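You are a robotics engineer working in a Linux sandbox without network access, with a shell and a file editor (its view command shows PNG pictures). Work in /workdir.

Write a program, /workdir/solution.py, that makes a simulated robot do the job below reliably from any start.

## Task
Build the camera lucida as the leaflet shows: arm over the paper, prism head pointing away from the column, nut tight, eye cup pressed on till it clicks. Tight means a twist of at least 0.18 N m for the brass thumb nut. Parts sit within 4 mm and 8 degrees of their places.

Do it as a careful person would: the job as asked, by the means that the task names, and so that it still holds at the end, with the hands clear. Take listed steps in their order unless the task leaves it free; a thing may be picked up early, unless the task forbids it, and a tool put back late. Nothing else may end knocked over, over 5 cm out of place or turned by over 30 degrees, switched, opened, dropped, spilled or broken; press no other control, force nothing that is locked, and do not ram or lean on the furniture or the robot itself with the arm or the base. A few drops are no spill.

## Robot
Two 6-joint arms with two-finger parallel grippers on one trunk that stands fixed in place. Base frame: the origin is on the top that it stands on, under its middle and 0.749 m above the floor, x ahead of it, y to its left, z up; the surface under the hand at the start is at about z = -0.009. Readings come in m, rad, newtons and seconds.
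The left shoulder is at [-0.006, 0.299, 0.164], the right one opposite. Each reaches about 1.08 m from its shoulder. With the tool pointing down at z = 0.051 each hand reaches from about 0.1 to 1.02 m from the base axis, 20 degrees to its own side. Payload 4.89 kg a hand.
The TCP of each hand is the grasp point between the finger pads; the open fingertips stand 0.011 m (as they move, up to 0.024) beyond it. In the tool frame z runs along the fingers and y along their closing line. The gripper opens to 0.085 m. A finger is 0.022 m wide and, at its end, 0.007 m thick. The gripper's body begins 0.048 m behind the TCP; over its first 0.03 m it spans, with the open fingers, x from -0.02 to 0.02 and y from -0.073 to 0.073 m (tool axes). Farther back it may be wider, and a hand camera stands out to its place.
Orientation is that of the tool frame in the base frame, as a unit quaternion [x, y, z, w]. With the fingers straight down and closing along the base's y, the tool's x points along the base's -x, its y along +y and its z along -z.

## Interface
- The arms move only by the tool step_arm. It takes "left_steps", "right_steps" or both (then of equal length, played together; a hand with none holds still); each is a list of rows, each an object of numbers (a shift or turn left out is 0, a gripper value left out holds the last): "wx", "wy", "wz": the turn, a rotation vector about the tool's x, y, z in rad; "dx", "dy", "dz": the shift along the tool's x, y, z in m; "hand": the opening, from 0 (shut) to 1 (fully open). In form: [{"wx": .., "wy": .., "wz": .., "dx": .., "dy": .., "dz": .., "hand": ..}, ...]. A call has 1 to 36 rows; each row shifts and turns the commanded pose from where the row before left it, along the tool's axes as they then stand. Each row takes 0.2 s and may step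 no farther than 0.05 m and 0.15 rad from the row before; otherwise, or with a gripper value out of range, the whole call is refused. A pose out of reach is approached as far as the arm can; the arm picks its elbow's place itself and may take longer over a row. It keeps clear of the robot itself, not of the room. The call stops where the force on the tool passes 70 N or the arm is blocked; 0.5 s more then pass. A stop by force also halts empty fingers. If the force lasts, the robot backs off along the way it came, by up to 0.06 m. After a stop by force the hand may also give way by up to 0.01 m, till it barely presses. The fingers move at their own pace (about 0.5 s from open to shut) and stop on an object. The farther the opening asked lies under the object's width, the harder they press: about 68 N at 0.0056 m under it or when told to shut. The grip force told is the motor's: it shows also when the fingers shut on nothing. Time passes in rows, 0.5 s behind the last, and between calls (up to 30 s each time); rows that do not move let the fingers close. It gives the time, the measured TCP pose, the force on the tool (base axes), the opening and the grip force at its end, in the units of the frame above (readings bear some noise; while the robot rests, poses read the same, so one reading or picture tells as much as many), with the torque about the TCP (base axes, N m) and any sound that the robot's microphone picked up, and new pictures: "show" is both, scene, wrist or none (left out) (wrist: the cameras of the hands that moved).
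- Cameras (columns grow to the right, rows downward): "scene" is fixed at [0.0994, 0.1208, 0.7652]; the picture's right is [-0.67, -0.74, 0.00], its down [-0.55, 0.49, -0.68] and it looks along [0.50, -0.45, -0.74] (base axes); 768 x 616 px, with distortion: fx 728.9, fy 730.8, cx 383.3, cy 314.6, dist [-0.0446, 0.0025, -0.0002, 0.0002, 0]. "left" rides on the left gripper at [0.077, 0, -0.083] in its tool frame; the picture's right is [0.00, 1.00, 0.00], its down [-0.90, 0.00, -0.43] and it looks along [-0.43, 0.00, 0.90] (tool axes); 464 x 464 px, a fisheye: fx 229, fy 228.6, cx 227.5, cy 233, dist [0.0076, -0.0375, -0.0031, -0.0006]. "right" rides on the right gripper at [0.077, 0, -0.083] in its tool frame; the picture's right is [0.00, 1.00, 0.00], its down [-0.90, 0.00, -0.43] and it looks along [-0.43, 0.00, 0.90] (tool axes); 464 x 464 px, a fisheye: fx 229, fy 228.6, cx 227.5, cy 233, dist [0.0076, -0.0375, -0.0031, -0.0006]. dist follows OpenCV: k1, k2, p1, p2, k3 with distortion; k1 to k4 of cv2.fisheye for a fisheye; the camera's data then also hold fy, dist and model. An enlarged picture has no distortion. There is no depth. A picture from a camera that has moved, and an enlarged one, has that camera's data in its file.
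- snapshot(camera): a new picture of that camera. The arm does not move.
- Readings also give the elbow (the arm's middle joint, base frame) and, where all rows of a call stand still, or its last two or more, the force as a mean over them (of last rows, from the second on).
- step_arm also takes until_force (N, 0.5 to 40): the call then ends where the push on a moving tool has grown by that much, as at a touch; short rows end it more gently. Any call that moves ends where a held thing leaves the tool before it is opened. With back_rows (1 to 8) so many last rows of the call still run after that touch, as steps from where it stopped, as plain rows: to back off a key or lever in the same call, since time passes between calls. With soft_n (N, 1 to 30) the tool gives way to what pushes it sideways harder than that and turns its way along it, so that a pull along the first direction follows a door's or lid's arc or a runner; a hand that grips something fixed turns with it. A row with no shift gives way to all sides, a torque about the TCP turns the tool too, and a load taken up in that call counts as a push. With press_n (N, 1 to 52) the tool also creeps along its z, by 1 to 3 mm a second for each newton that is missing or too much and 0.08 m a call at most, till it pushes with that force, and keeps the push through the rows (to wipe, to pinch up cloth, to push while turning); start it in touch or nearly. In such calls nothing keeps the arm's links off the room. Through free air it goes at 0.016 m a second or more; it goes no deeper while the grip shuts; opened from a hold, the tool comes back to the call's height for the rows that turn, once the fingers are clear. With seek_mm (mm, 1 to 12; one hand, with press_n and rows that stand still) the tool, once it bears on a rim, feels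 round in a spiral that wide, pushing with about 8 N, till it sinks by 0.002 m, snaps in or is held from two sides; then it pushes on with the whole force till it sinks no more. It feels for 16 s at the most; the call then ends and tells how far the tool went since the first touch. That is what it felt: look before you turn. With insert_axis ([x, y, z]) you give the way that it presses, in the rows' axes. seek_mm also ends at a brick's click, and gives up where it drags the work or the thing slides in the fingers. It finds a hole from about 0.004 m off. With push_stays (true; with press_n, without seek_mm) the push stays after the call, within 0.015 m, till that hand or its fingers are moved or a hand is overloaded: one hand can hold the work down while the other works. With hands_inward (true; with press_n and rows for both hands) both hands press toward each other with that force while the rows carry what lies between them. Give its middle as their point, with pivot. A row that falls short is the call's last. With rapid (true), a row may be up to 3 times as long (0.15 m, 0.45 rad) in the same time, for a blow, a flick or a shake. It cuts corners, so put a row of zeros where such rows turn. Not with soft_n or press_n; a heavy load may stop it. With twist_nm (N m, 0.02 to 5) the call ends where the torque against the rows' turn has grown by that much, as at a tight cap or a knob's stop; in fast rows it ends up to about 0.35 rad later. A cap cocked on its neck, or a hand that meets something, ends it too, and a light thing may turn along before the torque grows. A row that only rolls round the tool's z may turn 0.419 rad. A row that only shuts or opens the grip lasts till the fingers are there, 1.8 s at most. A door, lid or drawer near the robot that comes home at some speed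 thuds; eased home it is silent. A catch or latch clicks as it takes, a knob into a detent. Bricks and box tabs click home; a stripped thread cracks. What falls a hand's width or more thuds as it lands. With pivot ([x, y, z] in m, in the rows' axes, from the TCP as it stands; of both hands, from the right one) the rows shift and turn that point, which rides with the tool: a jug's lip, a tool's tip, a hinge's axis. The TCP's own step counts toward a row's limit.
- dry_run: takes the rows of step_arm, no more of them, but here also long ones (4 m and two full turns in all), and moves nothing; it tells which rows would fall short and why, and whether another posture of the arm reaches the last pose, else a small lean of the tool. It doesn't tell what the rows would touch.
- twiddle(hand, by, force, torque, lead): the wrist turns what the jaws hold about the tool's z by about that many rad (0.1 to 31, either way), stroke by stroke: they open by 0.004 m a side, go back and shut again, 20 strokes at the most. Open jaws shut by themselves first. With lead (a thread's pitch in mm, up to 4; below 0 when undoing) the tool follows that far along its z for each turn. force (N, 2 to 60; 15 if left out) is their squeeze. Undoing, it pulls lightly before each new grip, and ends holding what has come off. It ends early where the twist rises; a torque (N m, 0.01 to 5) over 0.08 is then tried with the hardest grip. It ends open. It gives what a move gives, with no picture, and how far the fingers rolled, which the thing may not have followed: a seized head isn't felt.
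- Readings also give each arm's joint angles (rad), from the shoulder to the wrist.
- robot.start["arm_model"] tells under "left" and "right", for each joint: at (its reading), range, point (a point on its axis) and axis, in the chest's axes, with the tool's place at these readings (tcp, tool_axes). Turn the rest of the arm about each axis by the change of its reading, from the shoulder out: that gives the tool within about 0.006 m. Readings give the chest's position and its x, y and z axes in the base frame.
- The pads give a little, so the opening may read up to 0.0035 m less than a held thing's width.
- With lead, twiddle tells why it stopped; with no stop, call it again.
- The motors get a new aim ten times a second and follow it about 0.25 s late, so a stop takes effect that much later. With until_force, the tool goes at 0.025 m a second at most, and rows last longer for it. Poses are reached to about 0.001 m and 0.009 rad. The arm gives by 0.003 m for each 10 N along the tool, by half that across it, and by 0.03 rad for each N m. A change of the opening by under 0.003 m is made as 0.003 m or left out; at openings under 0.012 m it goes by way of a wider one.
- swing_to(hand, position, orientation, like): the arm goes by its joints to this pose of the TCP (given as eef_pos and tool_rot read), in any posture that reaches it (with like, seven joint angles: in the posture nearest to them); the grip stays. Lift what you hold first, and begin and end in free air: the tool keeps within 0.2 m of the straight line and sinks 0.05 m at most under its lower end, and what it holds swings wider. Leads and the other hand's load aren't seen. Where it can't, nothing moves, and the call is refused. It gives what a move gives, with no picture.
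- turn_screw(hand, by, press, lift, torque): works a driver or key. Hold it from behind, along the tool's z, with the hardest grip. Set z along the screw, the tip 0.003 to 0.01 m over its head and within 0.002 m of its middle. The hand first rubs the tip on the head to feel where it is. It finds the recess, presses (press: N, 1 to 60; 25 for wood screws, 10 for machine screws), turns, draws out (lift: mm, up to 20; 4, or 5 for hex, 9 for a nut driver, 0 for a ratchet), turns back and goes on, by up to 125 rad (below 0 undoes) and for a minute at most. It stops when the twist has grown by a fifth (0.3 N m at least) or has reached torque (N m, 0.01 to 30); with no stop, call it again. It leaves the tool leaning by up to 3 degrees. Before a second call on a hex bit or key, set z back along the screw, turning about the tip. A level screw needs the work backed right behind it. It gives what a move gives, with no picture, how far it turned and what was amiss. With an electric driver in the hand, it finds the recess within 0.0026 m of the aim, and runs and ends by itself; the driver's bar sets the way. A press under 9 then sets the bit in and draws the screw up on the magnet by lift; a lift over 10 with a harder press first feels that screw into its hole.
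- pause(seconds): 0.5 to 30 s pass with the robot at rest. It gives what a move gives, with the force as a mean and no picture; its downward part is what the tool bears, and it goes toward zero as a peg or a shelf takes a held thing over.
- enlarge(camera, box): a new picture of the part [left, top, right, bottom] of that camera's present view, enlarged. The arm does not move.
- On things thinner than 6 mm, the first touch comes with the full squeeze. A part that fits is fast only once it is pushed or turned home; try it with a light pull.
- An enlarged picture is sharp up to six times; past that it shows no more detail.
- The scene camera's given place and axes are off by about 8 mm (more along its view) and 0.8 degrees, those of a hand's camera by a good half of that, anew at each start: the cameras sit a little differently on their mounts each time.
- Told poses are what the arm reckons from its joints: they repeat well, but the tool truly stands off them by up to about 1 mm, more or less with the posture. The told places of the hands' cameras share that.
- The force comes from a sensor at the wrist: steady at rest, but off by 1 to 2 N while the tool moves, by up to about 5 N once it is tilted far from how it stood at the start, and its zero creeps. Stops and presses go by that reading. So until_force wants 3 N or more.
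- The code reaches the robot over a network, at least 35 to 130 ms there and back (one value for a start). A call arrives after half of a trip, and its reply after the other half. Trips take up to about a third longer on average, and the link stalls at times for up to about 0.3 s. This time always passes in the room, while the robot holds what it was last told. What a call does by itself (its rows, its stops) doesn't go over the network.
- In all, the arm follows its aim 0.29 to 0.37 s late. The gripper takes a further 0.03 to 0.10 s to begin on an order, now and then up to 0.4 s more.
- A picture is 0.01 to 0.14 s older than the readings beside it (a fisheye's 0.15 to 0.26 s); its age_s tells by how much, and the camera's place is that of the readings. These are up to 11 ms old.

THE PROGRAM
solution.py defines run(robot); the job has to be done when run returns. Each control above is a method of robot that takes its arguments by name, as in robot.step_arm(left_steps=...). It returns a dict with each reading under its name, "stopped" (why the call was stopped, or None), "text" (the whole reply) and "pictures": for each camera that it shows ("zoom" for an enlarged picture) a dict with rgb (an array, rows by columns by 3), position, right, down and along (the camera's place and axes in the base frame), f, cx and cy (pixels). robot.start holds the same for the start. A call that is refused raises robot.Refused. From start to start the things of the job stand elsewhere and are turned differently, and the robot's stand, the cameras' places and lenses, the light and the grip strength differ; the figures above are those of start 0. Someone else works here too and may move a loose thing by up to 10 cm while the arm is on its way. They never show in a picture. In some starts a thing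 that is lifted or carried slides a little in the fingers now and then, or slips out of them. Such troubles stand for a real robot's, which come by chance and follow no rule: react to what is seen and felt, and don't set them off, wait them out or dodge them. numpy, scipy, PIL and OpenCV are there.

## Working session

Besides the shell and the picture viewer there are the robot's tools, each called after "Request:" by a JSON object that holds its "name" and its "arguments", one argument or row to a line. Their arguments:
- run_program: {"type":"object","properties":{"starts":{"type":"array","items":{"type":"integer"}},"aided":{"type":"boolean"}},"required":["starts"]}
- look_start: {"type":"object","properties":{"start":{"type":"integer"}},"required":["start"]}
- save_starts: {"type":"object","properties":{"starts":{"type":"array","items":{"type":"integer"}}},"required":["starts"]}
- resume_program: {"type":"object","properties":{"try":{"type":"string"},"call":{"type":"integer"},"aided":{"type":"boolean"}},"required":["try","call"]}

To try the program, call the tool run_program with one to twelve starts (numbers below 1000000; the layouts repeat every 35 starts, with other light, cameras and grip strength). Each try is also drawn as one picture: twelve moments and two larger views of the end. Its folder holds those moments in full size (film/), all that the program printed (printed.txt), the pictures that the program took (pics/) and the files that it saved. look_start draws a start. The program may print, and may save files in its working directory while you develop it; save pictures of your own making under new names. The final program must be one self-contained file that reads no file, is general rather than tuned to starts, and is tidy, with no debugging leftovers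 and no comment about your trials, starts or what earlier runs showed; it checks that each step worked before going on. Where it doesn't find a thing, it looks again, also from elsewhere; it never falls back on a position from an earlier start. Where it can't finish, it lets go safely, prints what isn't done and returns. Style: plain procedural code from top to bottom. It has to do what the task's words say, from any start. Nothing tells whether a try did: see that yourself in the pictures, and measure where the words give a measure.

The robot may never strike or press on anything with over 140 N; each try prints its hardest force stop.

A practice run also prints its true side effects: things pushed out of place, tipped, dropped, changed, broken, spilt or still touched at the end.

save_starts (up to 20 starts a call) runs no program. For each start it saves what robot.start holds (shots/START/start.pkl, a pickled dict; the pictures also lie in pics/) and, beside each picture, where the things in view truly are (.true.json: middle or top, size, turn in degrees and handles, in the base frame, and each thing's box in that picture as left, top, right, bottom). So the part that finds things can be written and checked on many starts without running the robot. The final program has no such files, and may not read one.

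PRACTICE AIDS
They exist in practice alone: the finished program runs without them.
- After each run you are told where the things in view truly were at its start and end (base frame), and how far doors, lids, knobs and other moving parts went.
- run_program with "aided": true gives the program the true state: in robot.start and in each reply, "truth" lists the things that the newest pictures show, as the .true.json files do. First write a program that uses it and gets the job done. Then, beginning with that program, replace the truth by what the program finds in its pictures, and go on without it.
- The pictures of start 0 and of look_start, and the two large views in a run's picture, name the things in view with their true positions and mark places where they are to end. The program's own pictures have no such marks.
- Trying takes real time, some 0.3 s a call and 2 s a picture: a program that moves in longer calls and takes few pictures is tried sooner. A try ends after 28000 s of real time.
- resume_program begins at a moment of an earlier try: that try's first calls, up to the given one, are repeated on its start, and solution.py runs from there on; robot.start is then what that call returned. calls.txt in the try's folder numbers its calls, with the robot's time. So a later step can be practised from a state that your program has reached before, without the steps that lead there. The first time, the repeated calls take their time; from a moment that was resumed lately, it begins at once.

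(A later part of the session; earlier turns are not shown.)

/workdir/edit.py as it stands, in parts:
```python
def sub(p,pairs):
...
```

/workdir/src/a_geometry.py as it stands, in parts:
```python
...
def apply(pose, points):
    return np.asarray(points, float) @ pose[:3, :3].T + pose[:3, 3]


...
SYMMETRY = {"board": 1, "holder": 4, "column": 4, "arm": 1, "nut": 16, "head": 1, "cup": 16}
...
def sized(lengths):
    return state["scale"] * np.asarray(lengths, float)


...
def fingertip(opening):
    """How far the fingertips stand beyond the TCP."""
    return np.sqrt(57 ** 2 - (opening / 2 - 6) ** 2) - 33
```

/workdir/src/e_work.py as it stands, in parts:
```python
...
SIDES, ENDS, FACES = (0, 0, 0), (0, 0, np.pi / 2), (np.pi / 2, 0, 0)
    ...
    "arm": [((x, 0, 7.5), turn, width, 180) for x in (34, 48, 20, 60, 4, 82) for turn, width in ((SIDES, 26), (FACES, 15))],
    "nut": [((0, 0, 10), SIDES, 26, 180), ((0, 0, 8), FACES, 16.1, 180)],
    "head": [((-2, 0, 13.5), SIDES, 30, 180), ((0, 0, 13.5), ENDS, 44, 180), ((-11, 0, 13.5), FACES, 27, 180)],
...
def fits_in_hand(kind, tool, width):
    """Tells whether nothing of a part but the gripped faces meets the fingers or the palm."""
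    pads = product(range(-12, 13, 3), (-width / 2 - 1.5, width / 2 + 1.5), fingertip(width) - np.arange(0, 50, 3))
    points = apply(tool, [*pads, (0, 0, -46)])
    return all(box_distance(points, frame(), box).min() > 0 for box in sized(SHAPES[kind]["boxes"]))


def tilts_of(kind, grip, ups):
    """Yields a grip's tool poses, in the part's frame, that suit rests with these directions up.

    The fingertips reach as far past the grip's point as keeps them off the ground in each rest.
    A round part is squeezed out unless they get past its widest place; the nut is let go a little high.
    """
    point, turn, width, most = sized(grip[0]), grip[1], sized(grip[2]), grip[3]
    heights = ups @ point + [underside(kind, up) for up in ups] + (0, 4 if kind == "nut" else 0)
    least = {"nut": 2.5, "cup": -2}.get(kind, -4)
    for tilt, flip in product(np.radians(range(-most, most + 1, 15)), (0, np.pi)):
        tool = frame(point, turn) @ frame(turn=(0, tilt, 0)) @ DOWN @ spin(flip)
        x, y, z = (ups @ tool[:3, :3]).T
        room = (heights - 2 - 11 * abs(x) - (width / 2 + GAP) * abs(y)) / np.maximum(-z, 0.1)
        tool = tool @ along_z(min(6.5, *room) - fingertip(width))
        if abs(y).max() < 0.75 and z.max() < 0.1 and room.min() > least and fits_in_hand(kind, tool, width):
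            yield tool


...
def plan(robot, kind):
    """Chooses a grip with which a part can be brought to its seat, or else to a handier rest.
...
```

```bash
cd /workdir && cat src/c_motion.py src/d_find.py
```

```text
# ---------------------------------------------------------------- moving the right arm

ROLL_LIMIT = 2.95
NEAREST_WRIST = 235              # how near the wrist can come to the arm's first axis
CRUISE = 280                     # a height of the TCP over the table that clears everything
DRAW = 24                        # how far the fingers move along themselves to and from a part
ROW_KEYS = ("dx", "dy", "dz", "wx", "wy", "wz")


def note(reply):
    """Keeps a call's readings. A load that is gone is first sought at the nearer end of its way."""
    state["reply"] = reply
    state["tool"] = frame(1000 * np.array(reply["right_eef_pos"]),
                          Rotation.from_quat(reply["right_tool_rot"]).as_rotvec())
    state["opening"] = 1000 * reply["right_gripper_width"]
    if any(sound in str(reply.get("heard")) for sound in ("click", "snap")):
        state["clicked"] = True
    if state["held"] and ("left the tool" in str(reply["stopped"]) or reply["right_grip_force"] < 3):
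        kind, last = state["held"], state["tool"] @ state["hold"]
        state["poses"][kind] = min(state["poses"][kind], seat_of(kind), key=lambda pose: norm((pose - last)[:3, 3]))
        state["held"] = None
        log("slip", reply)
        raise Failed("it slipped out of the fingers")
    return reply


def posture(tool):
    """The wrist's roll at a tool pose, and balls (x, y, z, radius) round the arm's links."""
    wrist = apply(tool, (0, 0, -242))
    x, y = wrist[:2] - state["base"][:2]
    bearing = np.arctan2(y, x) - np.arcsin(134 / max(np.hypot(x, y), 134))
    side = np.array([-np.sin(bearing), np.cos(bearing), 0])
    link = np.cross(tool[:3, 2], side)
    link /= norm(link)
    balls = [(*(wrist - back * link - across * side), 60) for back, across in ((0, 0), (100, 0), (100, 65), (100, 130))]
    reach = np.subtract(balls[-1][:3], state["base"])
    along = (425 ** 2 - 392 ** 2) / (2 * norm(reach)) + norm(reach) / 2
    elbow = state["base"] + (along * reach + np.sqrt(max(425 ** 2 - along ** 2, 0)) * np.cross(reach, side)) / norm(reach)
    balls += [(*point, 48) for point in np.linspace(balls[-1][:3], elbow, 9)] + [(*(state["base"] + 145 * side), 68)]
    return np.arctan2(link @ tool[:3, 1], -link @ tool[:3, 0]), balls


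def clearance(tool, opening, skip=()):
    """How far hand, arm and load are at a tool pose from everything known."""
    tip, half = fingertip(opening), opening / 2
    finger = [(-5.5, half + 5, tip - 6, 6.5), (5.5, half + 5, tip - 6, 6.5), (0, half + 9, tip - 24, 12),
              (0, half + 17, tip - 48, 18), (0, 40 + opening / 6, -62, 22)]
    hand = np.array([(x, side * y, z, r) for x, y, z, r in finger for side in (-1, 1)]
                    + [(0, 0, -88, 40), (0, 0, -130, 44), (0, 0, -180, 44), (77, 0, -95, 24)])
    balls = np.vstack([np.c_[apply(tool, hand[:, :3]), hand[:, 3]], posture(tool)[1]])
    floor = state["table"] - 5 + 130 * (balls[:, 0] > state["far end"]) * (balls[:, 3] > 50)
    least = (balls[:, 2] - balls[:, 3] - floor)[8:].min()
    if state["held"] and state["held"] not in skip:
        ends = corners(state["held"], tool @ state["hold"])
        least = min(least, ends[:, 2].min() - state["table"])
        load = np.linspace(ends, ends.mean(0), 3, endpoint=False).reshape(-1, 3)
        balls = np.vstack([balls, np.c_[load, np.full(len(load), 2)]])
    return min(least, *(room_round(balls[:, :3], [state["held"], *skip]) - balls[:, 3]))


def glide(start, goal, stride, twist=0.12):
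    """Poses from start to goal that ease in and out and roll the wrist the way that it can go."""
    roll_from, roll_to = posture(start)[0], posture(goal)[0]
    level = start @ spin(-roll_from)
    swing = turn_of(inv(level) @ goal @ spin(-roll_to))
    shift = goal[:3, 3] - start[:3, 3]
    angle = norm(swing + (0, 0, roll_to - roll_from))
    t = np.linspace(0, 1, 1 + int(np.ceil(1.5 * max(norm(shift) / stride, angle / twist, 0.1))))[1:]
    return [frame(k * shift) @ level @ frame(turn=k * swing) @ spin(roll_from + k * (roll_to - roll_from))
            for k in t * t * (3 - 2 * t)]


def through(stops, stride, twist=0.12):
    return [pose for a, b in zip([state["tool"]] + stops, stops) for pose in glide(a, b, stride, twist)]


def rows_for(poses):
    steps = [inv(a) @ b for a, b in zip([state["tool"]] + poses, poses)]
    return [dict(zip(ROW_KEYS, np.r_[step[:3, 3] / 1000, turn_of(step)].tolist())) for step in steps]


def play(robot, poses, **options):
    """Moves through the poses, a row each; gives why it was stopped, if it was."""
    rows = rows_for(poses)
    for first in range(0, len(rows), 36):
        stopped = note(robot.step_arm(right_steps=rows[first:first + 36], **options))["stopped"]
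        if stopped:
            return stopped
    return None


def move(robot, stops, stride=40):
    """Moves through free air and comes to rest. Short last rows make the arm arrive exactly."""
    goal = stops[-1]
    for way in (stops[:-1], []):
        poses = through(way + [raised(goal, 5)], 25 if state["held"] else stride)
        stopped = play(robot, poses + [raised(goal, 2.5), goal, goal, goal])
        if stopped:
            raise Failed(f"the arm was stopped ({stopped})")
        if norm(state["tool"][:3, 3] - goal[:3, 3]) < 4:
            return
    raise Failed("the arm did not arrive")


def reachable(robot, stops):
    poses = through(stops, 100, 0.5)
    poses = poses[::-(len(poses) // 37 + 1)][::-1]
    return "would fall short" not in robot.dry_run(right_steps=rows_for(poses))["text"]


def at_height(height, pose):
    return raised(pose, height - pose[2, 3])


def low_ways(start, goal):
    """Ways that keep a load low for as long as they can."""
    if state["held"] and goal[2, 3] > start[2, 3] + 30:
        for pose in glide(start, goal, 30, 1)[::-1]:
            yield [at_height(start[2, 3], pose), at_height(goal[2, 3], pose), goal]


def high_ways(start, goal, draw):
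    """Ever higher ways, on which the hand leaves and arrives along its fingers for so far."""
    ends = [end @ along_z(-draw) for end in (start, goal)]
    for level in max(end[2, 3] for end in ends) + np.arange(0, 300, 40):
        over = [at_height(level, end) for end in ends if level > end[2, 3] + 5]
        yield [ends[0], *over, ends[1], goal] if draw else [*over, goal]


def route(robot, goal, *onward, room=18):
    """The stops on a way to the goal that is clear and in reach, or None."""
    start, opening = state["tool"], state["opening"]
    needed = min(clearance(start, opening) - 18, clearance(goal, opening) - 18, 0) + room - 2
    for ways in (low_ways(start, goal), high_ways(start, goal, 0), high_ways(start, goal, 110)):
        clear = (stops for stops in ways if all(clearance(pose, opening) > needed for pose in through(stops, 15, 0.2)))
        stops = next(clear, None)
        if stops and reachable(robot, [*stops, *onward]):
            return stops
    return None


def travel(robot, goal):
    stops = route(robot, goal) or route(robot, goal, room=4)
    if not stops:
        raise Failed("there is no clear way")
    move(robot, stops)


def awkwardness(tool, opening, way_in, skip, least):
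    """How leaned, rolled and cramped a tool pose is; infinite if it has less than the least room.

    way_in is the shift from it to where the hand comes from.
    """
    roll, balls = posture(tool)
    if abs(roll) > ROLL_LIMIT or norm(balls[0][:2] - state["base"][:2]) < NEAREST_WRIST:
        return np.inf
    stations = [tool @ along_z(-DRAW)] + [frame(k * np.array(way_in)) @ tool for k in (0, 0.5, 1)]
    room = min(clearance(station, opening, skip) for station in stations)
    lean = lean_of(tool @ DOWN)
    return 3 * lean + 5 * lean ** 2 + abs(roll) + 30 / (min(room, 30) + 1) if room > least else np.inf


def cheapest(items, costs):
    return [items[index] for index in np.argsort(costs)[:30] if costs[index] < np.inf]


def workable(robot, tools, opening, way_in=(0, 0, 0), skip=(), least=1):
    """Yields those of the tool poses that are clear and in reach, the least awkward first."""
    for tool in cheapest(tools, [awkwardness(tool, opening, way_in, skip, least) for tool in tools]):
        if route(robot, frame(way_in) @ tool, tool):
            yield tool


def eased(give):
    """The tool's pose, shifted along the force on it by so many mm for each newton on each axis."""
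    return frame(np.multiply(state["reply"]["right_contact_force"], give)) @ state["tool"]


def set_opening(robot, opening):
    tool = state["tool"]
    note(robot.step_arm(right_steps=[{"hand": float(np.clip(opening / 85, 0, 1))}, {}, {}]))
    state["tool"] = tool


def close_look(robot, points, margin=10):
    """An enlarged picture of the space round these points."""
    lens = dict(state["lens"], told=state["tool"] @ CAMERA)
    size = lens["rgb"].shape[0]
    pixels = project(lens, points)
    half = int(np.clip(np.ptp(pixels, axis=0).max() / 2 + margin, 39, 125))
    u, v = np.clip((pixels.min(0) + pixels.max(0)) / 2, half, size - half).astype(int).tolist()
    view = prepare(robot.enlarge(camera="right", box=[u - half, v - half, u + half, v + half])["pictures"]["zoom"])
    state["tool"] = view["tool"]
    return view


def park_left_arm(robot):
    """Takes the left hand back in front of its own shoulder, out of the right arm's way."""
    start = robot.start
    shift = np.add(start["arm_model"]["left"]["point"][0], (0.4, 0, 0.35)) - start["left_eef_pos"]
    count = int(norm(shift) / 0.04) + 1
    step = Rotation.from_quat(start["left_tool_rot"]).inv().apply(shift) / count
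    robot.step_arm(left_steps=[dict(zip(ROW_KEYS, step.tolist()))] * count)


# ---------------------------------------------------------------- finding things

# Where the hand goes to look over the table, from its arm's base. The first three cover its reach.
LOOKOUTS = [(490, 70), (320, 70), (660, 70), (620, 230), (380, 230), (330, -70), (600, -70)]
THREE_SIDES = (-2, 0, 2)         # rolls of the wrist
GOOD_FIT = 0.55


def lookout(index):
    return frame((*(state["base"][:2] + LOOKOUTS[index]), state["table"] + CRUISE)) @ DOWN


def features(kind, pose):
    """Points round what is worth seeing of a part."""
    if kind == "board":
        return apply(pose, sized([(x, y, z) for x in (-27, 70) for y in (-80, 80) for z in (22, 56)]))
    return corners(kind, pose)


def spot(robot, view, kind):
    """Looks for an upright part in a wide picture and confirms it in an enlarged one.

    The holder counts as found only with the column standing in it.
    """
    for rough in [state["poses"]["holder"] @ along_z(sized(6.5))] if kind == "column" else candidates(view, kind, [UP]):
        close = close_look(robot, features(kind, rough))
        pose, quality = best_of(pin_down(close, kind, way, 15, ON_TABLE if state["calibrated"] else ROUGHLY)
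                                for way in turned(kind, rough, (0, np.pi)[:1 + (SYMMETRY[kind] == 1)]))
        log("spot", kind, quality, pose, shot=([close], kind, pose))
        if quality > GOOD_FIT:
            state["poses"][kind] = pose
            if kind != "holder" or spot(robot, view, "column"):
                return True
            del state["poses"][kind]
    return False


def wide_look(robot, index):
    travel(robot, lookout(index))
    return prepare(robot.snapshot(camera="right")["pictures"]["right"])


def survey(robot, kinds, at_least=0):
    """Goes from lookout to lookout till all these parts are found; gives the pictures and what is missing."""
    missing, views = list(kinds), []
    while len(views) < (len(LOOKOUTS) if missing else at_least):
        views.append(wide_look(robot, len(views)))
        missing = [kind for kind in missing if not spot(robot, views[-1], kind)]
    return views, missing


def go_round(robot, point, angles):
    """Takes the hand to each (roll, lean, distance) over a point, or as near as is clear, and yields there."""
    inward = (lookout(0)[:3, 3] - point) * (1, 1, 0)
    for roll, lean, distance in angles:
        for aside, farther in sorted(product((0, 45, 90, 135), (0, 40, 80, 130)), key=sum):
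            over = frame(point + aside * inward / max(norm(inward), 1)) @ DOWN
            back = frame((0.45 * max(distance + farther - 80, 0), 0, -distance - farther))
            tool = over @ spin(roll - posture(over)[0]) @ frame(turn=(0, lean, 0)) @ back
            if list(workable(robot, [tool], state["opening"], least=20)):
                travel(robot, tool)
                yield
                break


def examine(robot, *kinds):
    """Looks at parts from three sides and fits them anew; gives those that are not in their places."""
    points = corners(kinds[0], state["poses"][kinds[0]])
    top = np.r_[points.mean(0)[:2], points[:, 2].max()]
    views = [[close_look(robot, features(kind, state["poses"][kind]), 20) for kind in kinds]
             for _ in go_round(robot, top, [(roll, 0, 80) for roll in THREE_SIDES])]
    missing = list(kinds)
    for kind, own in zip(kinds, zip(*views)):
        rough = state["poses"][kind]
        heights, spread = ([0], ON_TABLE) if kind == "board" else ([-3, 0, 3], ANYHOW)
        guesses = [rough] + [search(own, kind, [raised(rough, height)], 8)[0][1] for height in heights]
        pose, quality = best_of(fit_all_round(kind, guess, own, spread) for guess in guesses)
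        log("examine", kind, quality, pose, "change", inv(state["poses"][kind]) @ pose, shot=(own, kind, pose))
        if quality > GOOD_FIT and len(own) > 1:
            state["poses"][kind] = pose
            missing.remove(kind)
    return missing


def hunt(robot, kind):
    """Seeks a lost part: where the table has changed, where it was, at its seat, and by its colour."""
    last = np.r_[middle(kind, state["poses"].pop(kind, seat_of(kind)))[:2], state["table"]]
    views, _ = survey(robot, list(STEPS)[len(state["built"]) + 1:], 3)
    changes = sorted(changed_spots(state["before"], views), key=lambda place: norm(place - last) > 70)
    by_colour = (np.r_[middle(kind, pose)[:2], state["table"]] for index in range(len(LOOKOUTS))
                 for pose in candidates(wide_look(robot, index), kind, RESTS[kind])[:2])
    extent, tried = norm(np.ptp(bounds(kind), axis=0)), []
    for place in chain(changes[:2], [last, seat_of(kind)[:3, 3]], changes[2:], by_colour):
        if all(norm(place - other) > 20 for other in tried):
            tried.append(place)
            points = ring(extent / 2 + NEARBY, 15)["edges"][0][:, :3] + place
            views = [close_look(robot, points)
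                     for _ in go_round(robot, place, [(roll, 0, 100 + 0.7 * extent) for roll in THREE_SIDES])]
            pose, quality = recognise(views, kind, place) if len(views) > 1 else (None, 0)
            log("hunt", kind, place, quality, pose, shot=(views, kind, pose) if quality else None)
            if quality > GOOD_FIT + 0.1:
                state["poses"][kind] = max(alike(kind, pose), key=lambda way: way[:3, 0] @ seat_of(kind)[:3, 0])
                if not examine(robot, kind):
                    return
                del state["poses"][kind]
    raise Failed("it was not found")


def find_work(robot):
    """Finds the board again, with all that is built on it."""
    if survey(robot, ["board"])[1]:
        raise Failed("the board was not found")
    for kind in state["built"]:
        state["poses"][kind] = seat_of(kind)
    missing = examine(robot, *reversed(state["built"]), "board")
    if missing:
        raise Failed("not seen in place: " + ", ".join(missing))


def locate(robot, kind):
    """Measures where a part is; near its seat, together with the work."""
    missing = [kind]
    if kind in state["poses"]:
        near = norm((state["poses"][kind] - seat_of(kind))[:3, 3]) < 20
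        missing = examine(robot, kind, *([*state["built"], "board"] if near else []))
    if set(missing) - {kind}:
        find_work(robot)
        state["poses"][kind] = seat_of(kind)
        missing = examine(robot, kind)
    if missing:
        hunt(robot, kind)
        find_work(robot)


def calibrate(robot):
    """Measures the camera's true mount, the table's height and the kit's size on the board."""
    board = state["poses"]["board"]
    angles = [(0, 0, 150), (-2.4, 0, 50), (-0.8, 0, 50), (0.8, 0, 50), (2.4, 0, 50), (1.57, -0.5, 50), (0, 0.4, 50)]
    views, matches = [], []
    for _ in go_round(robot, apply(board, sized((0, 0, 56))), angles):
        view = close_look(robot, features("board", board))
        pose, quality = pin_down(view, "board", board, 30, ROUGHLY)
        log("calib view", quality, pose, shot=([view], "board", pose))
        if quality > GOOD_FIT:
            views.append(view)
            matches.append(match_edges(view, "board", pose, 0.6))
    if len(views) < 5:
        raise Failed("the board was not seen well enough to calibrate the camera")

    def adopt(values):
        state["mount"], state["scale"] = frame(values[6:9], values[9:12]), USUAL_SCALE + values[12]
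        return board @ frame(values[:3], values[3:6])

    def misses(step):
        pose = adopt(offset + step)
        return np.concatenate([((project(view, apply(pose, sized(m[0]))) - m[1]) * m[2]).sum(1)
                               for view, m in zip(views, matches)])

    offset, spread = np.zeros(13), np.array([20, 20, 20, 0.001, 0.001, 0.1, 5, 5, 5, 0.01, 0.01, 0.01, 0.05])
    for width in (20, 5, 2, 1, 0.6, 0.6, 0.6):
        offset += robust_step(misses, np.concatenate([m[3] for m in matches]), spread, offset, width)
        if width <= 1:
            matches = [match_edges(view, "board", adopt(offset), 0.6) for view in views]
    log("calibrated", offset[6:9], offset[9:12] * 1e3, 1e3 * (USUAL_SCALE + offset[12]), adopt(offset), np.median(abs(misses(0))), [round(agreement("board", [(view, adopt(offset))]), 2) for view in views])
    if min(agreement("board", [(view, adopt(offset))]) for view in views) < 0.4:
        adopt(0 * offset)
        raise Failed("the pictures of the board do not agree")
    board = adopt(offset)
    state["poses"]["board"] = frame(board[:3, 3]) @ spin(yaw_of(board))
    state.update(table=board[2, 3], calibrated=True)
```

```bash
cd /workdir && cat build.py edit.py devlib.py rdev.py mkres.py rdrop.py rflip.py tplan.py mc.sh lg; ls; ls runs | tail -20
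```

```text
import sys,glob,re
s=''.join(open(f).read() for f in sorted(glob.glob('src/*.py')))
if 'final' in sys.argv: s=re.sub(r'(?m)^ *(log|mark|scene_shot)\(.*\n','',s)
else: s+=open('devlib.py').read()
for a in sys.argv[1:]:
    if a.endswith('.py'): s+=open(a).read()
compile(s,'solution.py','exec');open('solution.py','w').write(s)
def sub(p,pairs):
    p=[f for f in __import__("glob").glob("src/*.py") if f[4]==p][0]
    s=open(p).read()
    for a,b in pairs:
        if isinstance(a,tuple):
            i=s.index(a[0]); j=s.index(a[1],i) if a[1] else len(s); s=s[:i]+b+s[j:]
        else:
            assert a in s,a; s=s.replace(a,b)
    open(p,"w").write(s)


# ---- development only
import pickle as _pickle, sys as _sys
_dev = dict(n=0, calls=0, out=None)
def overlay(view,items,k=1):
    im=cv2.resize(np.ascontiguousarray(view['rgb'][...,::-1]),None,fx=k,fy=k,interpolation=cv2.INTER_CUBIC)
    for kind,pose in items:
        m=match_edges(view,kind,pose,1.2)
        for p,w,e in zip(project(view,apply(pose,sized(m[0]))),m[3],m[4]):
            cv2.circle(im,tuple(int(x) for x in((p+.5)*k-.5)*16),18,(255,0,255) if w>.2 and e<.42 else (255,255,0),-1,cv2.LINE_AA,4)
    return im
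def _fmt(x):
    if isinstance(x,dict): return str({k.replace('right_',''):v for k,v in x.items() if not any(t in k for t in('left_','truth','pictures','text','chest','joint','elbow','eef','tool_rot','time_s')) and v is not None})
    if isinstance(x,np.ndarray) and x.shape==(4,4): return '<%.2f %.2f %.2f|%.1f %.1f %.1f>'%(*x[:3,3],np.degrees(np.arcsin(np.clip(x[0,2],-1,1))),np.degrees(np.arcsin(np.clip(x[1,2],-1,1))),np.degrees(yaw_of(x)))+('' if x[2,2]>0 else 'v')
    if isinstance(x,(np.ndarray,list,tuple)): return '['+' '.join(_fmt(v) for v in np.atleast_1d(x).tolist())+']' if isinstance(x,np.ndarray) else '['+' '.join(map(_fmt,x))+']'
    if isinstance(x,(float,np.floating)): return '%.2f'%x
    return str(x)
def log(*a,shot=None):
    t=''
    if shot:
        _dev['n']+=1;t=' #%d'%_dev['n']
        cv2.imwrite('o%03d.jpg'%_dev['n'],np.hstack([cv2.resize(overlay(v,[shot[1:]]),(640,640)) for v in shot[0]]),[1,90])
        _pickle.dump(([({k:x for k,x in v.items() if k not in('image','rgb')},cv2.imencode('.jpg',v['rgb'],[1,97])[1]) for v in shot[0]],shot[1:],{k:v for k,v in state.items() if k not in('reply','lens')}),open('o%03d.pkl'%_dev['n'],'wb'))
    with open('log.txt','a') as f: print('c%d t%.0f'%(_dev['calls'],_dev.get('t',0)),*map(_fmt,a),t,file=f)
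def mark(tag):
    log('MARK',tag)
    _pickle.dump({k:v for k,v in state.items() if k not in('reply',)},open('state_%d.pkl'%_dev['calls'],'wb'))
def scene_shot(robot,P,h=52):
    c=_dev['scene'];d=P/1e3-c['position'];z=d@c['along']
    u,v=np.clip([c['cx']+c['f']*(d@c['right'])/z,c['cy']+c['f']*(d@c['down'])/z],h,[768-h,616-h])
    r=robot.enlarge(camera='scene',box=[int(u-h),int(v-h),int(u+h),int(v+h)])['pictures']['zoom']
    _dev['n']+=1;cv2.imwrite('o%03d.jpg'%_dev['n'],r['rgb'][...,::-1]);log('scene #%d'%_dev['n']);return r
def show_under(robot,kind):
    back=state['tool'];P=np.array([480,-230,260.]);d=_dev['scene']['position']*1e3-P;a=np.arctan2(d[1],d[0])
    up=frame(P)@DOWN;travel(robot,up)
    for tilt in(1.9,1.7,1.5,1.3):
        t=frame(P,tilt*np.array([np.sin(a),-np.cos(a),0]))@DOWN
        if reachable(robot,[t]): break
    play(robot,through([t],25,0.07)+[t,t])
    r=scene_shot(robot,apply(t@state['hold'],(0,0,0)))
    _pickle.dump((r,state['tool']@state['hold'],state['scale']),open('under_%s.pkl'%kind,'wb'))
    play(robot,through([up],25,0.07)+[up,up]);check_hold(robot)
def load_shot(f):
    vs,(kind,pose),st=_pickle.load(open(f,'rb'));state.clear();state.update(st);state.setdefault('obstacles',state.get('leaflets'))
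    return [dict(prepare(dict(v,rgb=cv2.imdecode(b,1))),opening=v['opening'],load=v.get('load',{})) for v,b in vs],kind,pose
class _Spy:
    def __init__(s,r): s.r=r;s.start=r.start;s.Refused=r.Refused
    def __getattr__(s,n):
        def call(**k):
            r=getattr(s.r,n)(**k);_dev['calls']+=1;_dev['t']=r.get('time_s') or _dev.get('t',0)
            if n=='dry_run':
                if 'dry' not in _dev or 'short' in r['text']: log('dry',r['text'][:110]);_dev['dry']=1
            elif n=='step_arm':
                x={a:b for a,b in r.items() if b and not any(t in a for t in('left_','right_','truth','pictures','text','chest','joints allow','time_s','stopped in'))}
                if x and 'as much as was asked' not in str(x) or 'heard' in x: log('  !',str(x)[:300])
            return r
        return call
if 'run' in globals():
    _run=run
    def run(robot):
        _dev['scene']=robot.start['pictures'].get('scene')
        _run(_Spy(robot))
# development: give up early when a part is not found twice
_hunt=hunt
def hunt(robot,kind):
    try: _hunt(robot,kind)
    except Failed as e:
        log('FAILED hunt',kind,str(e)); mark('failed')
        if 'not found' in str(e): raise SystemExit
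        raise
__run=run
def run(robot):
    try: __run(robot)
    except SystemExit: print('gave up')
    except Exception:
        import traceback; t=traceback.format_exc(); log('FAILED',t); print(t[-300:])
def cont(robot, only=True):
    first=1
    for step in STEPS:
        if step in state['built']: continue
        for attempt in range(first,TRIES):
            try:
                if attempt: back_off(robot)
                add_part(robot, step, attempt); break
            except (Failed, robot.Refused) as trouble:
                print(f"{step}: {trouble}"); log("FAILED", step, str(trouble), state["tool"]); mark("failed")
        else: return
        first=0; print('done',step); mark('done '+step)
        if only: return
import sys
# usage: mkres.py "code" rundir:call ...  -> r1.py that resumes from the saved state that matches the start
files=['/workdir/runs/%s/state_%s.pkl'%tuple(a.split(':')) for a in sys.argv[2:]]
open('r1.py','w').write('''
def _run(robot):
    f=min(%r,key=lambda f:norm(_pickle.load(open(f,'rb'))['tool'][:3,3]-1e3*np.array(robot.start['right_eef_pos'])))
    state.clear(); state.update(_pickle.load(open(f,'rb'))); _dev['calls']=int(f.split('_')[-1][:-4])
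    state.setdefault('barred',[]); state['obstacles']=find_obstacles(state['before']); note(robot.start)
    %s
'''%(files,sys.argv[1]))
_carry=carry;_dropped=set()
def carry(robot,kind):
    goal=None if kind in _dropped else goal_for(robot,kind,state['hold'],state['opening'],next(options(kind)))
    if goal is not None:
        _dropped.add(kind)
        rng=np.random.default_rng(int(abs(state['tool'][0,3])*10))
        top=raised(goal,STEPS[kind][2]+22)@inv(state['hold'])
        ps=through(route(robot,top),25)
        ps=ps[:max(1,int(len(ps)*rng.uniform(.3,1)))]
        ps+=glide(ps[-1],raised(ps[-1],10)@frame(turn=rng.uniform(-.2,.2,3)*(1,1,0)),20)
        play(robot,ps);log('DROP',kind,state['tool'])
        set_opening(robot,state['opening']+30)
    return _carry(robot,kind)
_mount=mount;_options=options;_flipped=set()
def mount(robot,kind):
    global options
    if kind not in _flipped:
        _flipped.add(kind)
        try:
            for up in {'column':[RESTS['column'][0]],'arm':[(1,0,0),RESTS['arm'][-1]]}.get(kind,[RESTS[kind][min(1,len(RESTS[kind])-1)],RESTS[kind][-1]]):
                def options(kind):
                    s=free_spots(kind); yield laid_out(kind,resting(kind,up,s[0]),s),0,1.4
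                log('FLIP',kind,up); locate(robot,kind); pick(robot,kind); carry(robot,kind)
        finally: options=_options
    return _mount(robot,kind)
import sys,pickle,time,glob,copy
exec(open('solution.py').read())
def log(*a,**k): pass
def reachable(robot,stops):
    robot.n+=1
    return all(norm(np.array(posture(t)[1][3][:3])-state['base'])<800 for t in stops)

class R: n=0
def simulate(kind,show=False):
    state['barred']=[];state['obstacles']=find_obstacles(state['before']);state["tool"]=lookout(0);state["opening"]=85
    out=[];r=R()
    for i in range(6):
        t0=time.time()
        try: tool,width,op=plan(r,kind)
        except Failed: return out+['NOGRIP']
        hold=inv(tool)@state['poses'][kind]
        for option in options(kind):
            goal=goal_for(r,kind,hold,width,option)
            if goal is not None: break
        out.append('w%d/%d p%d,%d L%d>%d %s %.0fs'%(width,op-width+.1,*inv(hold@frame())[[0,2],3],np.degrees(lean_of(tool@DOWN)),np.degrees(lean_of(goal@inv(hold)@DOWN)),'SEAT' if option[1] else goal[2,:3].round(1)+0,time.time()-t0))
        if option[1]: return out
        if goal[2,2]>0.6: goal=set_on(kind,frame(goal[:3,3])@spin(yaw_of(goal)),np.r_[middle(kind,goal)[:2],state['table']])
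        state['poses'][kind]=goal
    return out+['LOOP']
if __name__=='__main__':
  if len(sys.argv)==1:
    for f,kind in (('runs/022_start5/state_178.pkl','arm'),('runs/022_start14/state_131.pkl','column')):
        state.clear(); state.update(pickle.load(open(f,'rb')))
        print(simulate(kind))
  else:
    kind=sys.argv[1];rng=np.random.default_rng(int(sys.argv[3]) if len(sys.argv)>3 else 0)
    sts=[]
    for d in glob.glob('runs/019*')+glob.glob('runs/02[2-9]*'):
        for f in sorted(glob.glob(d+'/state_*.pkl'),key=lambda f:int(f.split('_')[-1][:-4])):
            s=pickle.load(open(f,'rb'))
            if s['before'] and len(s['built'])==list(STEPS).index(kind) and not s['held']: sts.append((d,s));break
    from collections import Counter
    c=Counter()
    for n in range(int(sys.argv[2])):
        d,s=sts[n%len(sts)];state.clear();state.update(copy.deepcopy(s));state.setdefault('obstacles',state.get('leaflets'))
        a,b=middle(kind,state['poses'][kind]),seat_of(kind)[:3,3]
        rests={'arm':[UP,(0,1,0),(0,-1,0),(.16,0,-1),(.05,.81,-.57),(.05,-.81,-.57)],'nut':[UP,(1,0,0),(1e-6,0,-1),(1,0,.82)]}.get(kind,RESTS[kind])
        up=rests[rng.integers(len(rests))]
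        while True:
            p=a+rng.random()*(b-a)+rng.normal(0,35,3);p[2]=state['table']
            if box_distance([p+(0,0,10)],state["poses"]["board"],bounds("board"))[0]<-5:p[2]+=sized(21)
            pose=turned(kind,resting(kind,np.array(up)/norm(up),p),[rng.random()*6.28])[0]
            pts=apply(pose,sized(np.vstack(SHAPES[kind]['edges'])[:,:3]))
            if room_round(pts,[kind]).min()>-.3:break
        state['poses'][kind]=pose
        out=simulate(kind);c[out[-1] if out[-1] in('NOGRIP','LOOP') else len(out)]+=1
        if '-v' in sys.argv or out[-1] in('NOGRIP','LOOP') or len(out)>3: print(n,d[5:],up,(inv(s['poses']['board'])@pose)[:3,3].round(),'room %.0f'%room_round(pts+(0,0,8),[kind]).min(),' | '.join(out))
    print(kind,c)
(python3 tplan.py column 200 > /tmp/c.txt; python3 tplan.py nut 100 > /tmp/n.txt ) & (python3 tplan.py arm 200 > /tmp/a.txt;python3 tplan.py head 200 > /tmp/h.txt;python3 tplan.py cup 100 > /tmp/u.txt); wait; cat /tmp/{c,a,n,h,u}.txt | cut -c1-200
#!/bin/bash
# usage: lg rundir [pattern] [max]
grep -E "${2:-.}" runs/$1/log.txt | grep -vE "  fits|calib view|dry every|spot [a-z]+ 0\.[0-4]" | cut -c1-${W:-230} | head -${3:-70}
base.py
build.py
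devlib.py
dims.py
edit.py
g1.pkl
g2.pkl
g2.py
geo.py
lg
m1.png
m2.png
m3.png
m4.png
mc.sh
mkres.py
mont.py
pics
r1.py
r2.py
r3.py
rdev.py
rdrop.py
rflip.py
runs
shots
solution.py
src
src_v1
src_v2
src_v3
start0
t1.py
t2.py
t3.py
t4.py
t5.py
t6.py
t7.py
t8.py
tab.py
tab.txt
tcal.py
tcol.py
tdrop.py
tfree.py
thold.py
tplan.py
tspots.py
022_start0
022_start1
022_start12
022_start13
022_start14
022_start5
022_start6
022_start8
023_start5
024_start14
025_start15
025_start16
025_start17
025_start18
025_start19
025_start20
026_start16
027_start18
028_start15
029_start18
```

```bash
cd /workdir && cp -r src src_v4 && python3 - <<'E'
from edit import sub
sub('e',[('''    "nut": [((0, 0, 10), SIDES, 26, 180), ((0, 0, 8), FACES, 16.1, 180)],''','''    "nut": [((0, 0, 10), SIDES, 26, 180), ((7, 0, 8), SIDES, 26, 180), ((0, 0, 8), FACES, 16.1, 180)],'''),
('''    least = {"nut": 2.5, "cup": -2}.get(kind, -4)
''','''    widest = sized((0, 0, 10)) if SYMMETRY[kind] > 4 else point
'''),
('''        if abs(y).max() < 0.75 and z.max() < 0.1 and room.min() > least and fits_in_hand(kind, tool, width):
''','''        past = fingertip(width) - apply(inv(tool), widest)[2]
        least = {"nut": 2.5 * abs(np.sin(tilt)), "cup": -2}.get(kind, -4)
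        if abs(y).max() < 0.75 and z.max() < 0.1 and past > least and fits_in_hand(kind, tool, width):
''')])
s=open('tplan.py').read()
s=s.replace("""        try: tool,width,op=plan(r,kind)
        except Failed: return out+['NOGRIP']""","""        g=plan(r,kind)
        if not g: return out+['NOGRIP']
        tool,width,op=g""")
open('tplan.py','w').write(s)
E
python3 build.py rdev.py; (python3 tplan.py nut 40 0 -v > /tmp/n.txt & python3 tplan.py cup 30 0 -v > /tmp/u.txt; wait); cut -c1-210 /tmp/n.txt /tmp/u.txt
```

```text
0 019_start9 (1, 0, 0.82) [ 95. 120.   5.] room 36 w23/10 p-11,28 L24>30 SEAT 1s
1 019_start7 (1e-06, 0, -1) [ 156. -181.   17.] room 91 w25/10 p0,-9 L0>0 [ 0.  0. -1.] 3s | w25/10 p0,-9 L0>0 [ 0.  0. -1.] 4s | w25/10 p0,-9 L0>0 [ 0.  0. -1.] 4s | w25/10 p0,-9 L0>0 [ 0.  0. -1.] 2s | w25/10
2 019_start10 (0, 0, 1) [-59.  36.   1.] room 22 w24/10 p0,26 L0>0 SEAT 1s
3 019_start4 (1, 0, 0.82) [-66.   0.   6.] room 20 w25/4 p-13,22 L17>44 SEAT 2s
4 019_start11 (1e-06, 0, -1) [-48.  61.  14.] room 12 w24/10 p0,-10 L0>0 [ 0.  0. -1.] 2s | w24/10 p0,-10 L0>0 [ 0.  0. -1.] 3s | w24/10 p0,-10 L0>0 [ 0.  0. -1.] 3s | w24/10 p0,-10 L0>0 [ 0.  0. -1.] 2s | w24/
5 019_start3 (1, 0, 0.82) [-84. -95.   5.] room 36 w24/10 p-13,22 L17>45 SEAT 2s
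6 022_start8 (0, 0, 1) [53. 37. 21.] room 9 w25/10 p-4,27 L14>15 SEAT 4s
7 022_start12 (0, 0, 1) [ 156. -135.    0.] room 9 w24/10 p0,26 L0>0 SEAT 1s
8 028_start15 (1, 0, 0.82) [-128. -118.    6.] room 100 w24/10 p-8,24 L20>29 SEAT 1s
9 025_start15 (0, 0, 1) [ -14. -114.   -0.] room 29 w24/10 p0,26 L0>0 SEAT 1s
10 022_start6 (1e-06, 0, -1) [-45.  -7.  15.] room 9 w24/10 p5,-12 L15>15 [ 0.  0. -1.] 3s | w24/10 p0,-10 L0>0 [ 0.  0. -1.] 3s | w24/10 p0,-10 L0>0 [ 0.  0. -1.] 4s | w24/10 p0,-10 L0>0 [ 0.  0. -1.] 3s | w24
11 022_start1 (1e-06, 0, -1) [215.  99.  15.] room 15 w25/10 p0,-9 L0>0 [ 0.  0. -1.] 3s | w25/10 p0,-9 L0>0 [ 0.  0. -1.] 3s | w25/10 p0,-9 L0>0 [ 0.  0. -1.] 4s | w25/10 p0,-9 L0>0 [ 0.  0. -1.] 4s | w25/10 p
12 022_start13 (0, 0, 1) [ 31. -17.  20.] room 4 w24/4 p-10,27 L29>29 SEAT 6s
13 025_start17 (1, 0, 0.82) [-51.  58.   6.] room 21 w24/10 p-13,22 L5>45 SEAT 1s
14 025_start18 (0, 0, 1) [133.  -1.  20.] room 9 w24/10 p0,26 L0>0 SEAT 1s
15 025_start16 (1, 0, 0.82) [  96. -200.    5.] room 16 w24/10 p-10,28 L24>29 SEAT 1s
0 019_start9 (1e-06, 0, -1) [166. 137.  15.] room 52 w23/10 p12,-12 L29>65 [1.  0.  0.1] 2s | w23/10 p17,8 L5>5 [1.  0.  0.1] 2s | w23/10 p-18,26 L39>45 SEAT 1s
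1 019_start7 (1, 0, 0.09) [ 31. -21.  33.] room 8 w25/10 p-17,26 L39>44 SEAT 1s
2 019_start10 (1e-06, 0, -1) [133. -34.  38.] room 10 w24/10 p11,-11 L29>65 [1.  0.  0.1] 1s | w24/10 p16,13 L9>9 [1.  0.  0.1] 3s | w24/10 p-17,26 L39>45 SEAT 1s
3 019_start4 (0, 0, 1) [ 5. 49. 20.] room 8 w25/10 p-11,27 L29>30 SEAT 2s
4 019_start11 (0, 0, 1) [ 64. -55.  19.] room 8 w24/10 p-5,27 L14>16 SEAT 2s
5 019_start3 (1e-06, 0, -1) [-41.  19.  14.] room 4 w24/10 p11,-12 L30>65 [1.  0.  0.1] 3s | w24/10 p16,12 L9>9 [1.  0.  0.1] 2s | w24/10 p-17,26 L39>44 SEAT 1s
6 022_start8 (0, 0, 1) [118.  -3.  21.] room 9 w25/10 p-11,27 L30>31 SEAT 2s
7 022_start12 (0, 0, 1) [105. -99.   0.] room 12 w24/10 p0,25 L0>1 SEAT 1s
8 022_start6 (1e-06, 0, -1) [148. 105.  16.] room 17 w24/10 p11,-11 L30>65 [1.  0.  0.1] 2s | w24/10 p17,8 L5>5 [1.  0.  0.1] 2s | w24/10 p-17,26 L39>43 SEAT 2s
9 022_start1 (0, 0, 1) [ 28. -97.  -0.] room 8 w25/10 p0,25 L0>1 SEAT 2s
10 022_start13 (1, 0, 0.09) [56. 17. 31.] room 9 w16/4 p17,8 L23>23 [0.9 0.4 0.1] 7s | w24/10 p-17,26 L39>46 SEAT 1s
11 025_start17 (1, 0, 0.09) [124.   9.  31.] room 10 w24/10 p-17,26 L39>45 SEAT 2s
12 022_start0 (0, 0, 1) [230.  57.  -0.] room 31 w23/10 p0,25 L0>1 SEAT 1s
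13 019_start9 (1e-06, 0, -1) [68. 94. 15.] room 8 w23/10 p12,-12 L29>65 [1.  0.  0.1] 2s | w23/10 p17,8 L5>5 [1.  0.  0.1] 2s | w23/10 p-18,26 L39>45 SEAT 1s
14 019_start7 (0, 0, 1) [ 76. -37.  22.] room 9 w25/10 p-5,27 L14>15 SEAT 1s
15 019_start10 (1e-06, 0, -1) [  53. -126.   18.] room 37 w24/10 p11,-11 L30>65 [1.  0.  0.1] 2s | w24/10 p16,13 L9>9 [1.  0.  0.1] 2s | w24/10 p-17,26 L39>45 SEAT 1s
16 019_start4 (1, 0, 0.09) [-110.    9.   11.] room 63 w25/10 p16,13 L9>9 [1.  0.  0.1] 1s | w25/10 p-17,26 L39>45 SEAT 1s
17 019_start11 (1, 0, 0.09) [116. -71.  30.] room 9 w24/10 p17,8 L5>5 [1.  0.  0.1] 2s | w24/10 p-17,26 L39>46 SEAT 1s
18 019_start3 (0, 0, 1) [-116.   59.   -2.] room 79 w24/10 p0,25 L0>0 SEAT 1s
19 022_start8 (1, 0, 0.09) [ 155. -125.   12.] room 38 w25/10 p-17,26 L39>43 SEAT 1s
20 022_start12 (1e-06, 0, -1) [58. -5. 36.] room 9 w24/10 p11,-11 L30>65 [1.  0.  0.1] 2s | w24/10 p17,8 L5>5 [1.  0.  0.1] 1s | w24/10 p-17,26 L39>44 SEAT 1s
21 022_start6 (1e-06, 0, -1) [93. 59. 36.] room 9 w24/10 p11,-11 L30>65 [1.  0.  0.1] 2s | w24/10 p17,8 L5>5 [1.  0.  0.1] 2s | w24/10 p-17,26 L39>43 SEAT 1s
22 022_start1 (1e-06, 0, -1) [  79. -176.   17.] room 86 w25/10 p11,-11 L30>65 [1.  0.  0.1] 2s | w25/10 p17,8 L5>5 [1.  0.  0.1] 3s | w25/10 p16,13 L9>9 [1.  0.  0.1] 3s | w25/10 p-17,26 L39>44 SEAT 2s
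23 022_start13 (1e-06, 0, -1) [113. -52.  36.] room 9 w24/10 p11,-11 L29>65 [1.  0.  0.1] 3s | w24/10 p17,8 L5>5 [1.  0.  0.1] 4s | w24/10 p-17,26 L39>43 SEAT 2s
24 025_start17 (1, 0, 0.09) [ 68. 129.  12.] room 35 w24/10 p17,8 L5>5 [1.  0.  0.1] 1s | w24/10 p-17,26 L39>44 SEAT 1s
25 022_start0 (1, 0, 0.09) [158.   9.  30.] room 9 w23/10 p16,3 L20>20 [1.  0.  0.1] 2s | w23/10 p-17,26 L39>43 SEAT 1s
26 019_start9 (1, 0, 0.09) [176. 124.  11.] room 49 w23/10 p-18,26 L39>45 SEAT 1s
27 019_start7 (1e-06, 0, -1) [112.  44.  38.] room 9 w25/10 p11,-11 L30>65 [1.  0.  0.1] 2s | w25/10 p-17,26 L39>44 SEAT 1s
28 019_start10 (1, 0, 0.09) [  24. -178.   13.] room 90 w24/10 p-17,26 L39>45 SEAT 0s
29 019_start4 (0, 0, 1) [ 66. -40.  20.] room 8 w25/10 p-5,27 L14>14 SEAT 1s
cup Counter({1: 14, 3: 9, 2: 6, 4: 1})Traceback (most recent call last):
  File "/workdir/tplan.py", line 42, in <module>
    a,b=middle(kind,state['poses'][kind]),seat_of(kind)[:3,3]
                    ~~~~~~~~~~~~~~^^^^^^
KeyError: 'nut'
```

```bash
cd /workdir && python3 - <<'E'
from edit import sub
sub('e',[('((7, 0, 8), SIDES, 26, 180)','((-5, 0, 8), SIDES, 26, 180)'),
('2.5 * abs(np.sin(tilt))','2.5 * (abs(np.sin(tilt)) > 0.6)')])
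s=open('tplan.py').read()
s=s.replace("and not s['held']:","and not s['held'] and kind in s['poses']:")
open('tplan.py','w').write(s)
E
python3 build.py rdev.py; (python3 tplan.py nut 40 0 -v > /tmp/n.txt ); cut -c1-210 /tmp/n.txt
```

```text
0 019_start9 (1, 0, 0.82) [ 95. 120.   5.] room 36 w23/10 p-11,28 L24>30 SEAT 1s
1 019_start7 (1e-06, 0, -1) [ 156. -181.   17.] room 91 w25/10 p6,-12 L29>60 [1. 0. 0.] 1s | w25/10 p-13,23 L44>44 SEAT 0s
2 019_start10 (0, 0, 1) [-59.  36.   1.] room 22 w24/10 p0,26 L0>0 SEAT 1s
3 019_start4 (1, 0, 0.82) [-66.   0.   6.] room 20 w25/4 p-13,22 L17>44 SEAT 2s
4 019_start11 (1e-06, 0, -1) [-48.  61.  14.] room 12 w24/10 p7,-13 L29>60 [1. 0. 0.] 1s | w24/10 p-14,23 L44>44 SEAT 0s
5 019_start3 (1, 0, 0.82) [-84. -95.   5.] room 36 w24/10 p-13,22 L17>45 SEAT 1s
6 022_start8 (0, 0, 1) [53. 37. 21.] room 9 w25/10 p-4,27 L14>15 SEAT 2s
7 022_start12 (0, 0, 1) [ 156. -135.    0.] room 9 w24/10 p0,26 L0>0 SEAT 1s
8 028_start15 (1, 0, 0.82) [-128. -118.    6.] room 100 w24/10 p-8,24 L20>29 SEAT 1s
9 025_start15 (0, 0, 1) [ -14. -114.   -0.] room 29 w24/10 p0,26 L0>0 SEAT 1s
10 022_start6 (1e-06, 0, -1) [-45.  -7.  15.] room 9 w24/10 p7,-12 L30>60 [1. 0. 0.] 1s | w24/10 p17,9 L0>0 [1. 0. 0.] 1s | w24/10 p-14,23 L44>44 SEAT 0s
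11 022_start1 (1e-06, 0, -1) [215.  99.  15.] room 15 w25/10 p6,-12 L30>60 [1. 0. 0.] 1s | w25/10 p17,9 L0>0 [1. 0. 0.] 1s | w25/10 p-16,19 L29>59 [0. 0. 1.] 1s | w25/10 p0,26 L0>0 SEAT 1s
12 022_start13 (0, 0, 1) [ 31. -17.  20.] room 4 w24/4 p-10,27 L29>29 SEAT 4s
13 025_start17 (1, 0, 0.82) [-51.  58.   6.] room 21 w24/10 p-13,22 L5>45 SEAT 0s
14 025_start18 (0, 0, 1) [133.  -1.  20.] room 9 w24/10 p0,26 L0>0 SEAT 1s
15 025_start16 (1, 0, 0.82) [  96. -200.    5.] room 16 w24/10 p-10,28 L24>29 SEAT 1s
16 029_start18 (1, 0, 0) [73. 32. 32.] room 9 w24/10 p10,-9 L60>60 [1. 0. 0.] 1s | w24/10 p-14,23 L44>44 SEAT 0s
17 023_start5 (0, 0, 1) [-56. -76.  -1.] room 20 w24/10 p0,26 L0>0 SEAT 1s
18 022_start0 (0, 0, 1) [  91. -153.   -0.] room 68 w23/10 p0,26 L0>0 SEAT 1s
19 019_start9 (1, 0, 0.82) [-2. 69. 25.] room 8 w23/10 p-17,19 L9>59 [0. 0. 1.] 1s | w23/10 p0,26 L0>0 SEAT 1s
20 019_start7 (1, 0, 0) [  85. -106.   14.] room 23 w25/10 p-13,23 L44>44 SEAT 0s
21 019_start10 (1e-06, 0, -1) [-89. -27.  16.] room 52 w24/10 p6,-12 L29>60 [1. 0. 0.] 1s | w24/10 p17,9 L0>0 [1. 0. 0.] 1s | w24/10 p17,9 L0>0 [1. 0. 0.] 1s | w24/10 p-13,23 L44>44 SEAT 0s
22 019_start4 (1, 0, 0) [-73. -38.  12.] room 35 w25/10 p-13,23 L44>44 SEAT 1s
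23 019_start11 (1, 0, 0.82) [-144.   51.    5.] room 51 w24/10 p-8,24 L20>30 SEAT 1s
24 019_start3 (1e-06, 0, -1) [ -95. -118.   14.] room 52 w24/10 p7,-13 L30>60 [1. 0. 0.] 1s | w24/10 p-14,23 L44>44 SEAT 0s
25 022_start8 (0, 0, 1) [ 323. -102.    0.] room 115 w25/10 p0,26 L0>0 SEAT 1s
26 022_start12 (1, 0, 0.82) [ 96. -33.  26.] room 9 w24/10 p-8,24 L20>29 SEAT 0s
27 028_start15 (0, 0, 1) [-251.  -87.   -0.] room 178 w24/10 p0,26 L0>0 SEAT 1s
28 025_start15 (1, 0, 0) [ -9. -90.  12.] room 15 w24/10 p-14,23 L44>44 SEAT 0s
29 022_start6 (0, 0, 1) [29. -6. 20.] room 3 NOGRIP
30 022_start1 (1e-06, 0, -1) [ 38. 114.  15.] room 24 w25/10 p6,-12 L30>60 [1. 0. 0.] 1s | w25/10 p17,9 L0>0 [1. 0. 0.] 1s | w25/10 p-16,19 L29>59 [0. 0. 1.] 1s | w25/10 p0,26 L0>0 SEAT 1s
31 022_start13 (0, 0, 1) [ 73. -44.  20.] room 8 w24/10 p-4,27 L14>15 SEAT 1s
32 025_start17 (1e-06, 0, -1) [-10. -42.  35.] room 5 w24/10 p7,-13 L30>60 [1. 0. 0.] 1s | w24/10 p-14,23 L44>44 SEAT 0s
33 025_start18 (1, 0, 0) [ 299. -107.   13.] room 25 w24/10 p15,0 L30>30 [1. 0. 0.] 1s | w24/10 p-14,23 L44>45 SEAT 0s
34 025_start16 (1e-06, 0, -1) [  66. -181.   15.] room 46 w24/10 p7,-13 L29>60 [1. 0. 0.] 1s | w24/10 p-14,23 L44>45 SEAT 0s
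35 029_start18 (1, 0, 0.82) [111. -66.  26.] room 9 w24/10 p-8,24 L20>29 SEAT 1s
36 023_start5 (1, 0, 0) [-111.  -57.   10.] room 18 w24/10 p19,9 L22>22 [ 0.9 -0.4  0. ] 1s | w24/10 p-14,23 L44>44 SEAT 0s
37 022_start0 (1e-06, 0, -1) [ 107. -111.   15.] room 26 w23/10 p7,-13 L30>60 [1. 0. 0.] 1s | w23/10 p-17,19 L29>59 [0. 0. 1.] 1s | w23/10 p0,26 L0>0 SEAT 1s
38 019_start9 (1e-06, 0, -1) [33. 52. 34.] room 8 w23/10 p7,-13 L30>60 [1. 0. 0.] 1s | w23/10 p17,9 L0>0 [1. 0. 0.] 1s | w23/10 p-17,19 L29>59 [0. 0. 1.] 1s | w23/10 p0,26 L0>0 SEAT 1s
39 019_start7 (1, 0, 0) [ 34. -14.  34.] room 5 w25/4 p-5,31 L74>15 SEAT 2s
nut Counter({1: 24, 2: 9, 4: 4, 3: 2, 'NOGRIP': 1})
```

```bash
cd /workdir && cat r1.py; python3 mkres.py "cont(robot)" 025_start18:447 && python3 build.py r1.py rdev.py
```

```text
def _run(robot):
    f=min(['/workdir/runs/025_start18/state_447.pkl'],key=lambda f:norm(_pickle.load(open(f,'rb'))['tool'][:3,3]-1e3*np.array(robot.start['right_eef_pos'])))
    state.clear(); state.update(_pickle.load(open(f,'rb'))); _dev['calls']=int(f.split('_')[-1][:-4])
    state.setdefault('barred',[]); state['obstacles']=find_obstacles(state['before']); note(robot.start)
    cont(robot)
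```

Request:
{"name": "resume_program", "arguments": {
  "try": "025_start18",
  "call": 447,
  "aided": true
}}

```text
start 18: the program ran to its end; ended at 1844 s after 318 calls; force stops 0; side effects: none; picture: runs/030_start18/film.png
truly, at the start (base frame, m): lucida board middle [0.551, -0.324, 0.022], turned -162.0 degrees; brass column middle [0.758, -0.242, 0.069], turned 176.0 degrees; prism arm middle [0.726, -0.152, 0.009], turned 39.0 degrees; prism head middle [0.374, -0.287, 0.012], turned -162.0 degrees; brass thumb nut middle [0.322, -0.327, 0.002], turned -42.0 degrees; eye cup middle [0.371, -0.208, 0.003], turned -93.0 degrees; leaflet middle [0.566, -0.58, 0.134], turned -178.0 degrees; column holder middle [0.758, -0.242, 0.008], turned 176.0 degrees; black thumb nut middle [0.877, -0.135, 0.002], turned -171.0 degrees; black thumb nut middle [0.942, -0.135, 0.002], turned -171.0 degrees
truly, at the end (base frame, m): lucida board middle [0.551, -0.322, 0.022], turned -161.0 degrees; brass column middle [0.63, -0.295, 0.084], turned -73.0 degrees; prism arm middle [0.594, -0.307, 0.137], turned -163.0 degrees; prism head middle [0.403, -0.261, 0.012], turned -104.0 degrees; brass thumb nut middle [0.63, -0.295, 0.145], turned -155.0 degrees; eye cup middle [0.371, -0.208, 0.003], turned -93.0 degrees; column holder middle [0.761, -0.242, 0.008], turned 176.0 degrees; leaflet middle [0.566, -0.58, 0.134], turned -178.0 degrees; grid pane middle [0.934, -0.268, 0.052], turned -81.0 degrees; black thumb nut middle [0.877, -0.135, 0.002], turned -171.0 degrees; pane holder middle [0.933, -0.268, 0.007], turned -171.0 degrees; black thumb nut middle [0.942, -0.135, 0.002], turned -171.0 degrees
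The nut took 0.35 N m.
done nut
```

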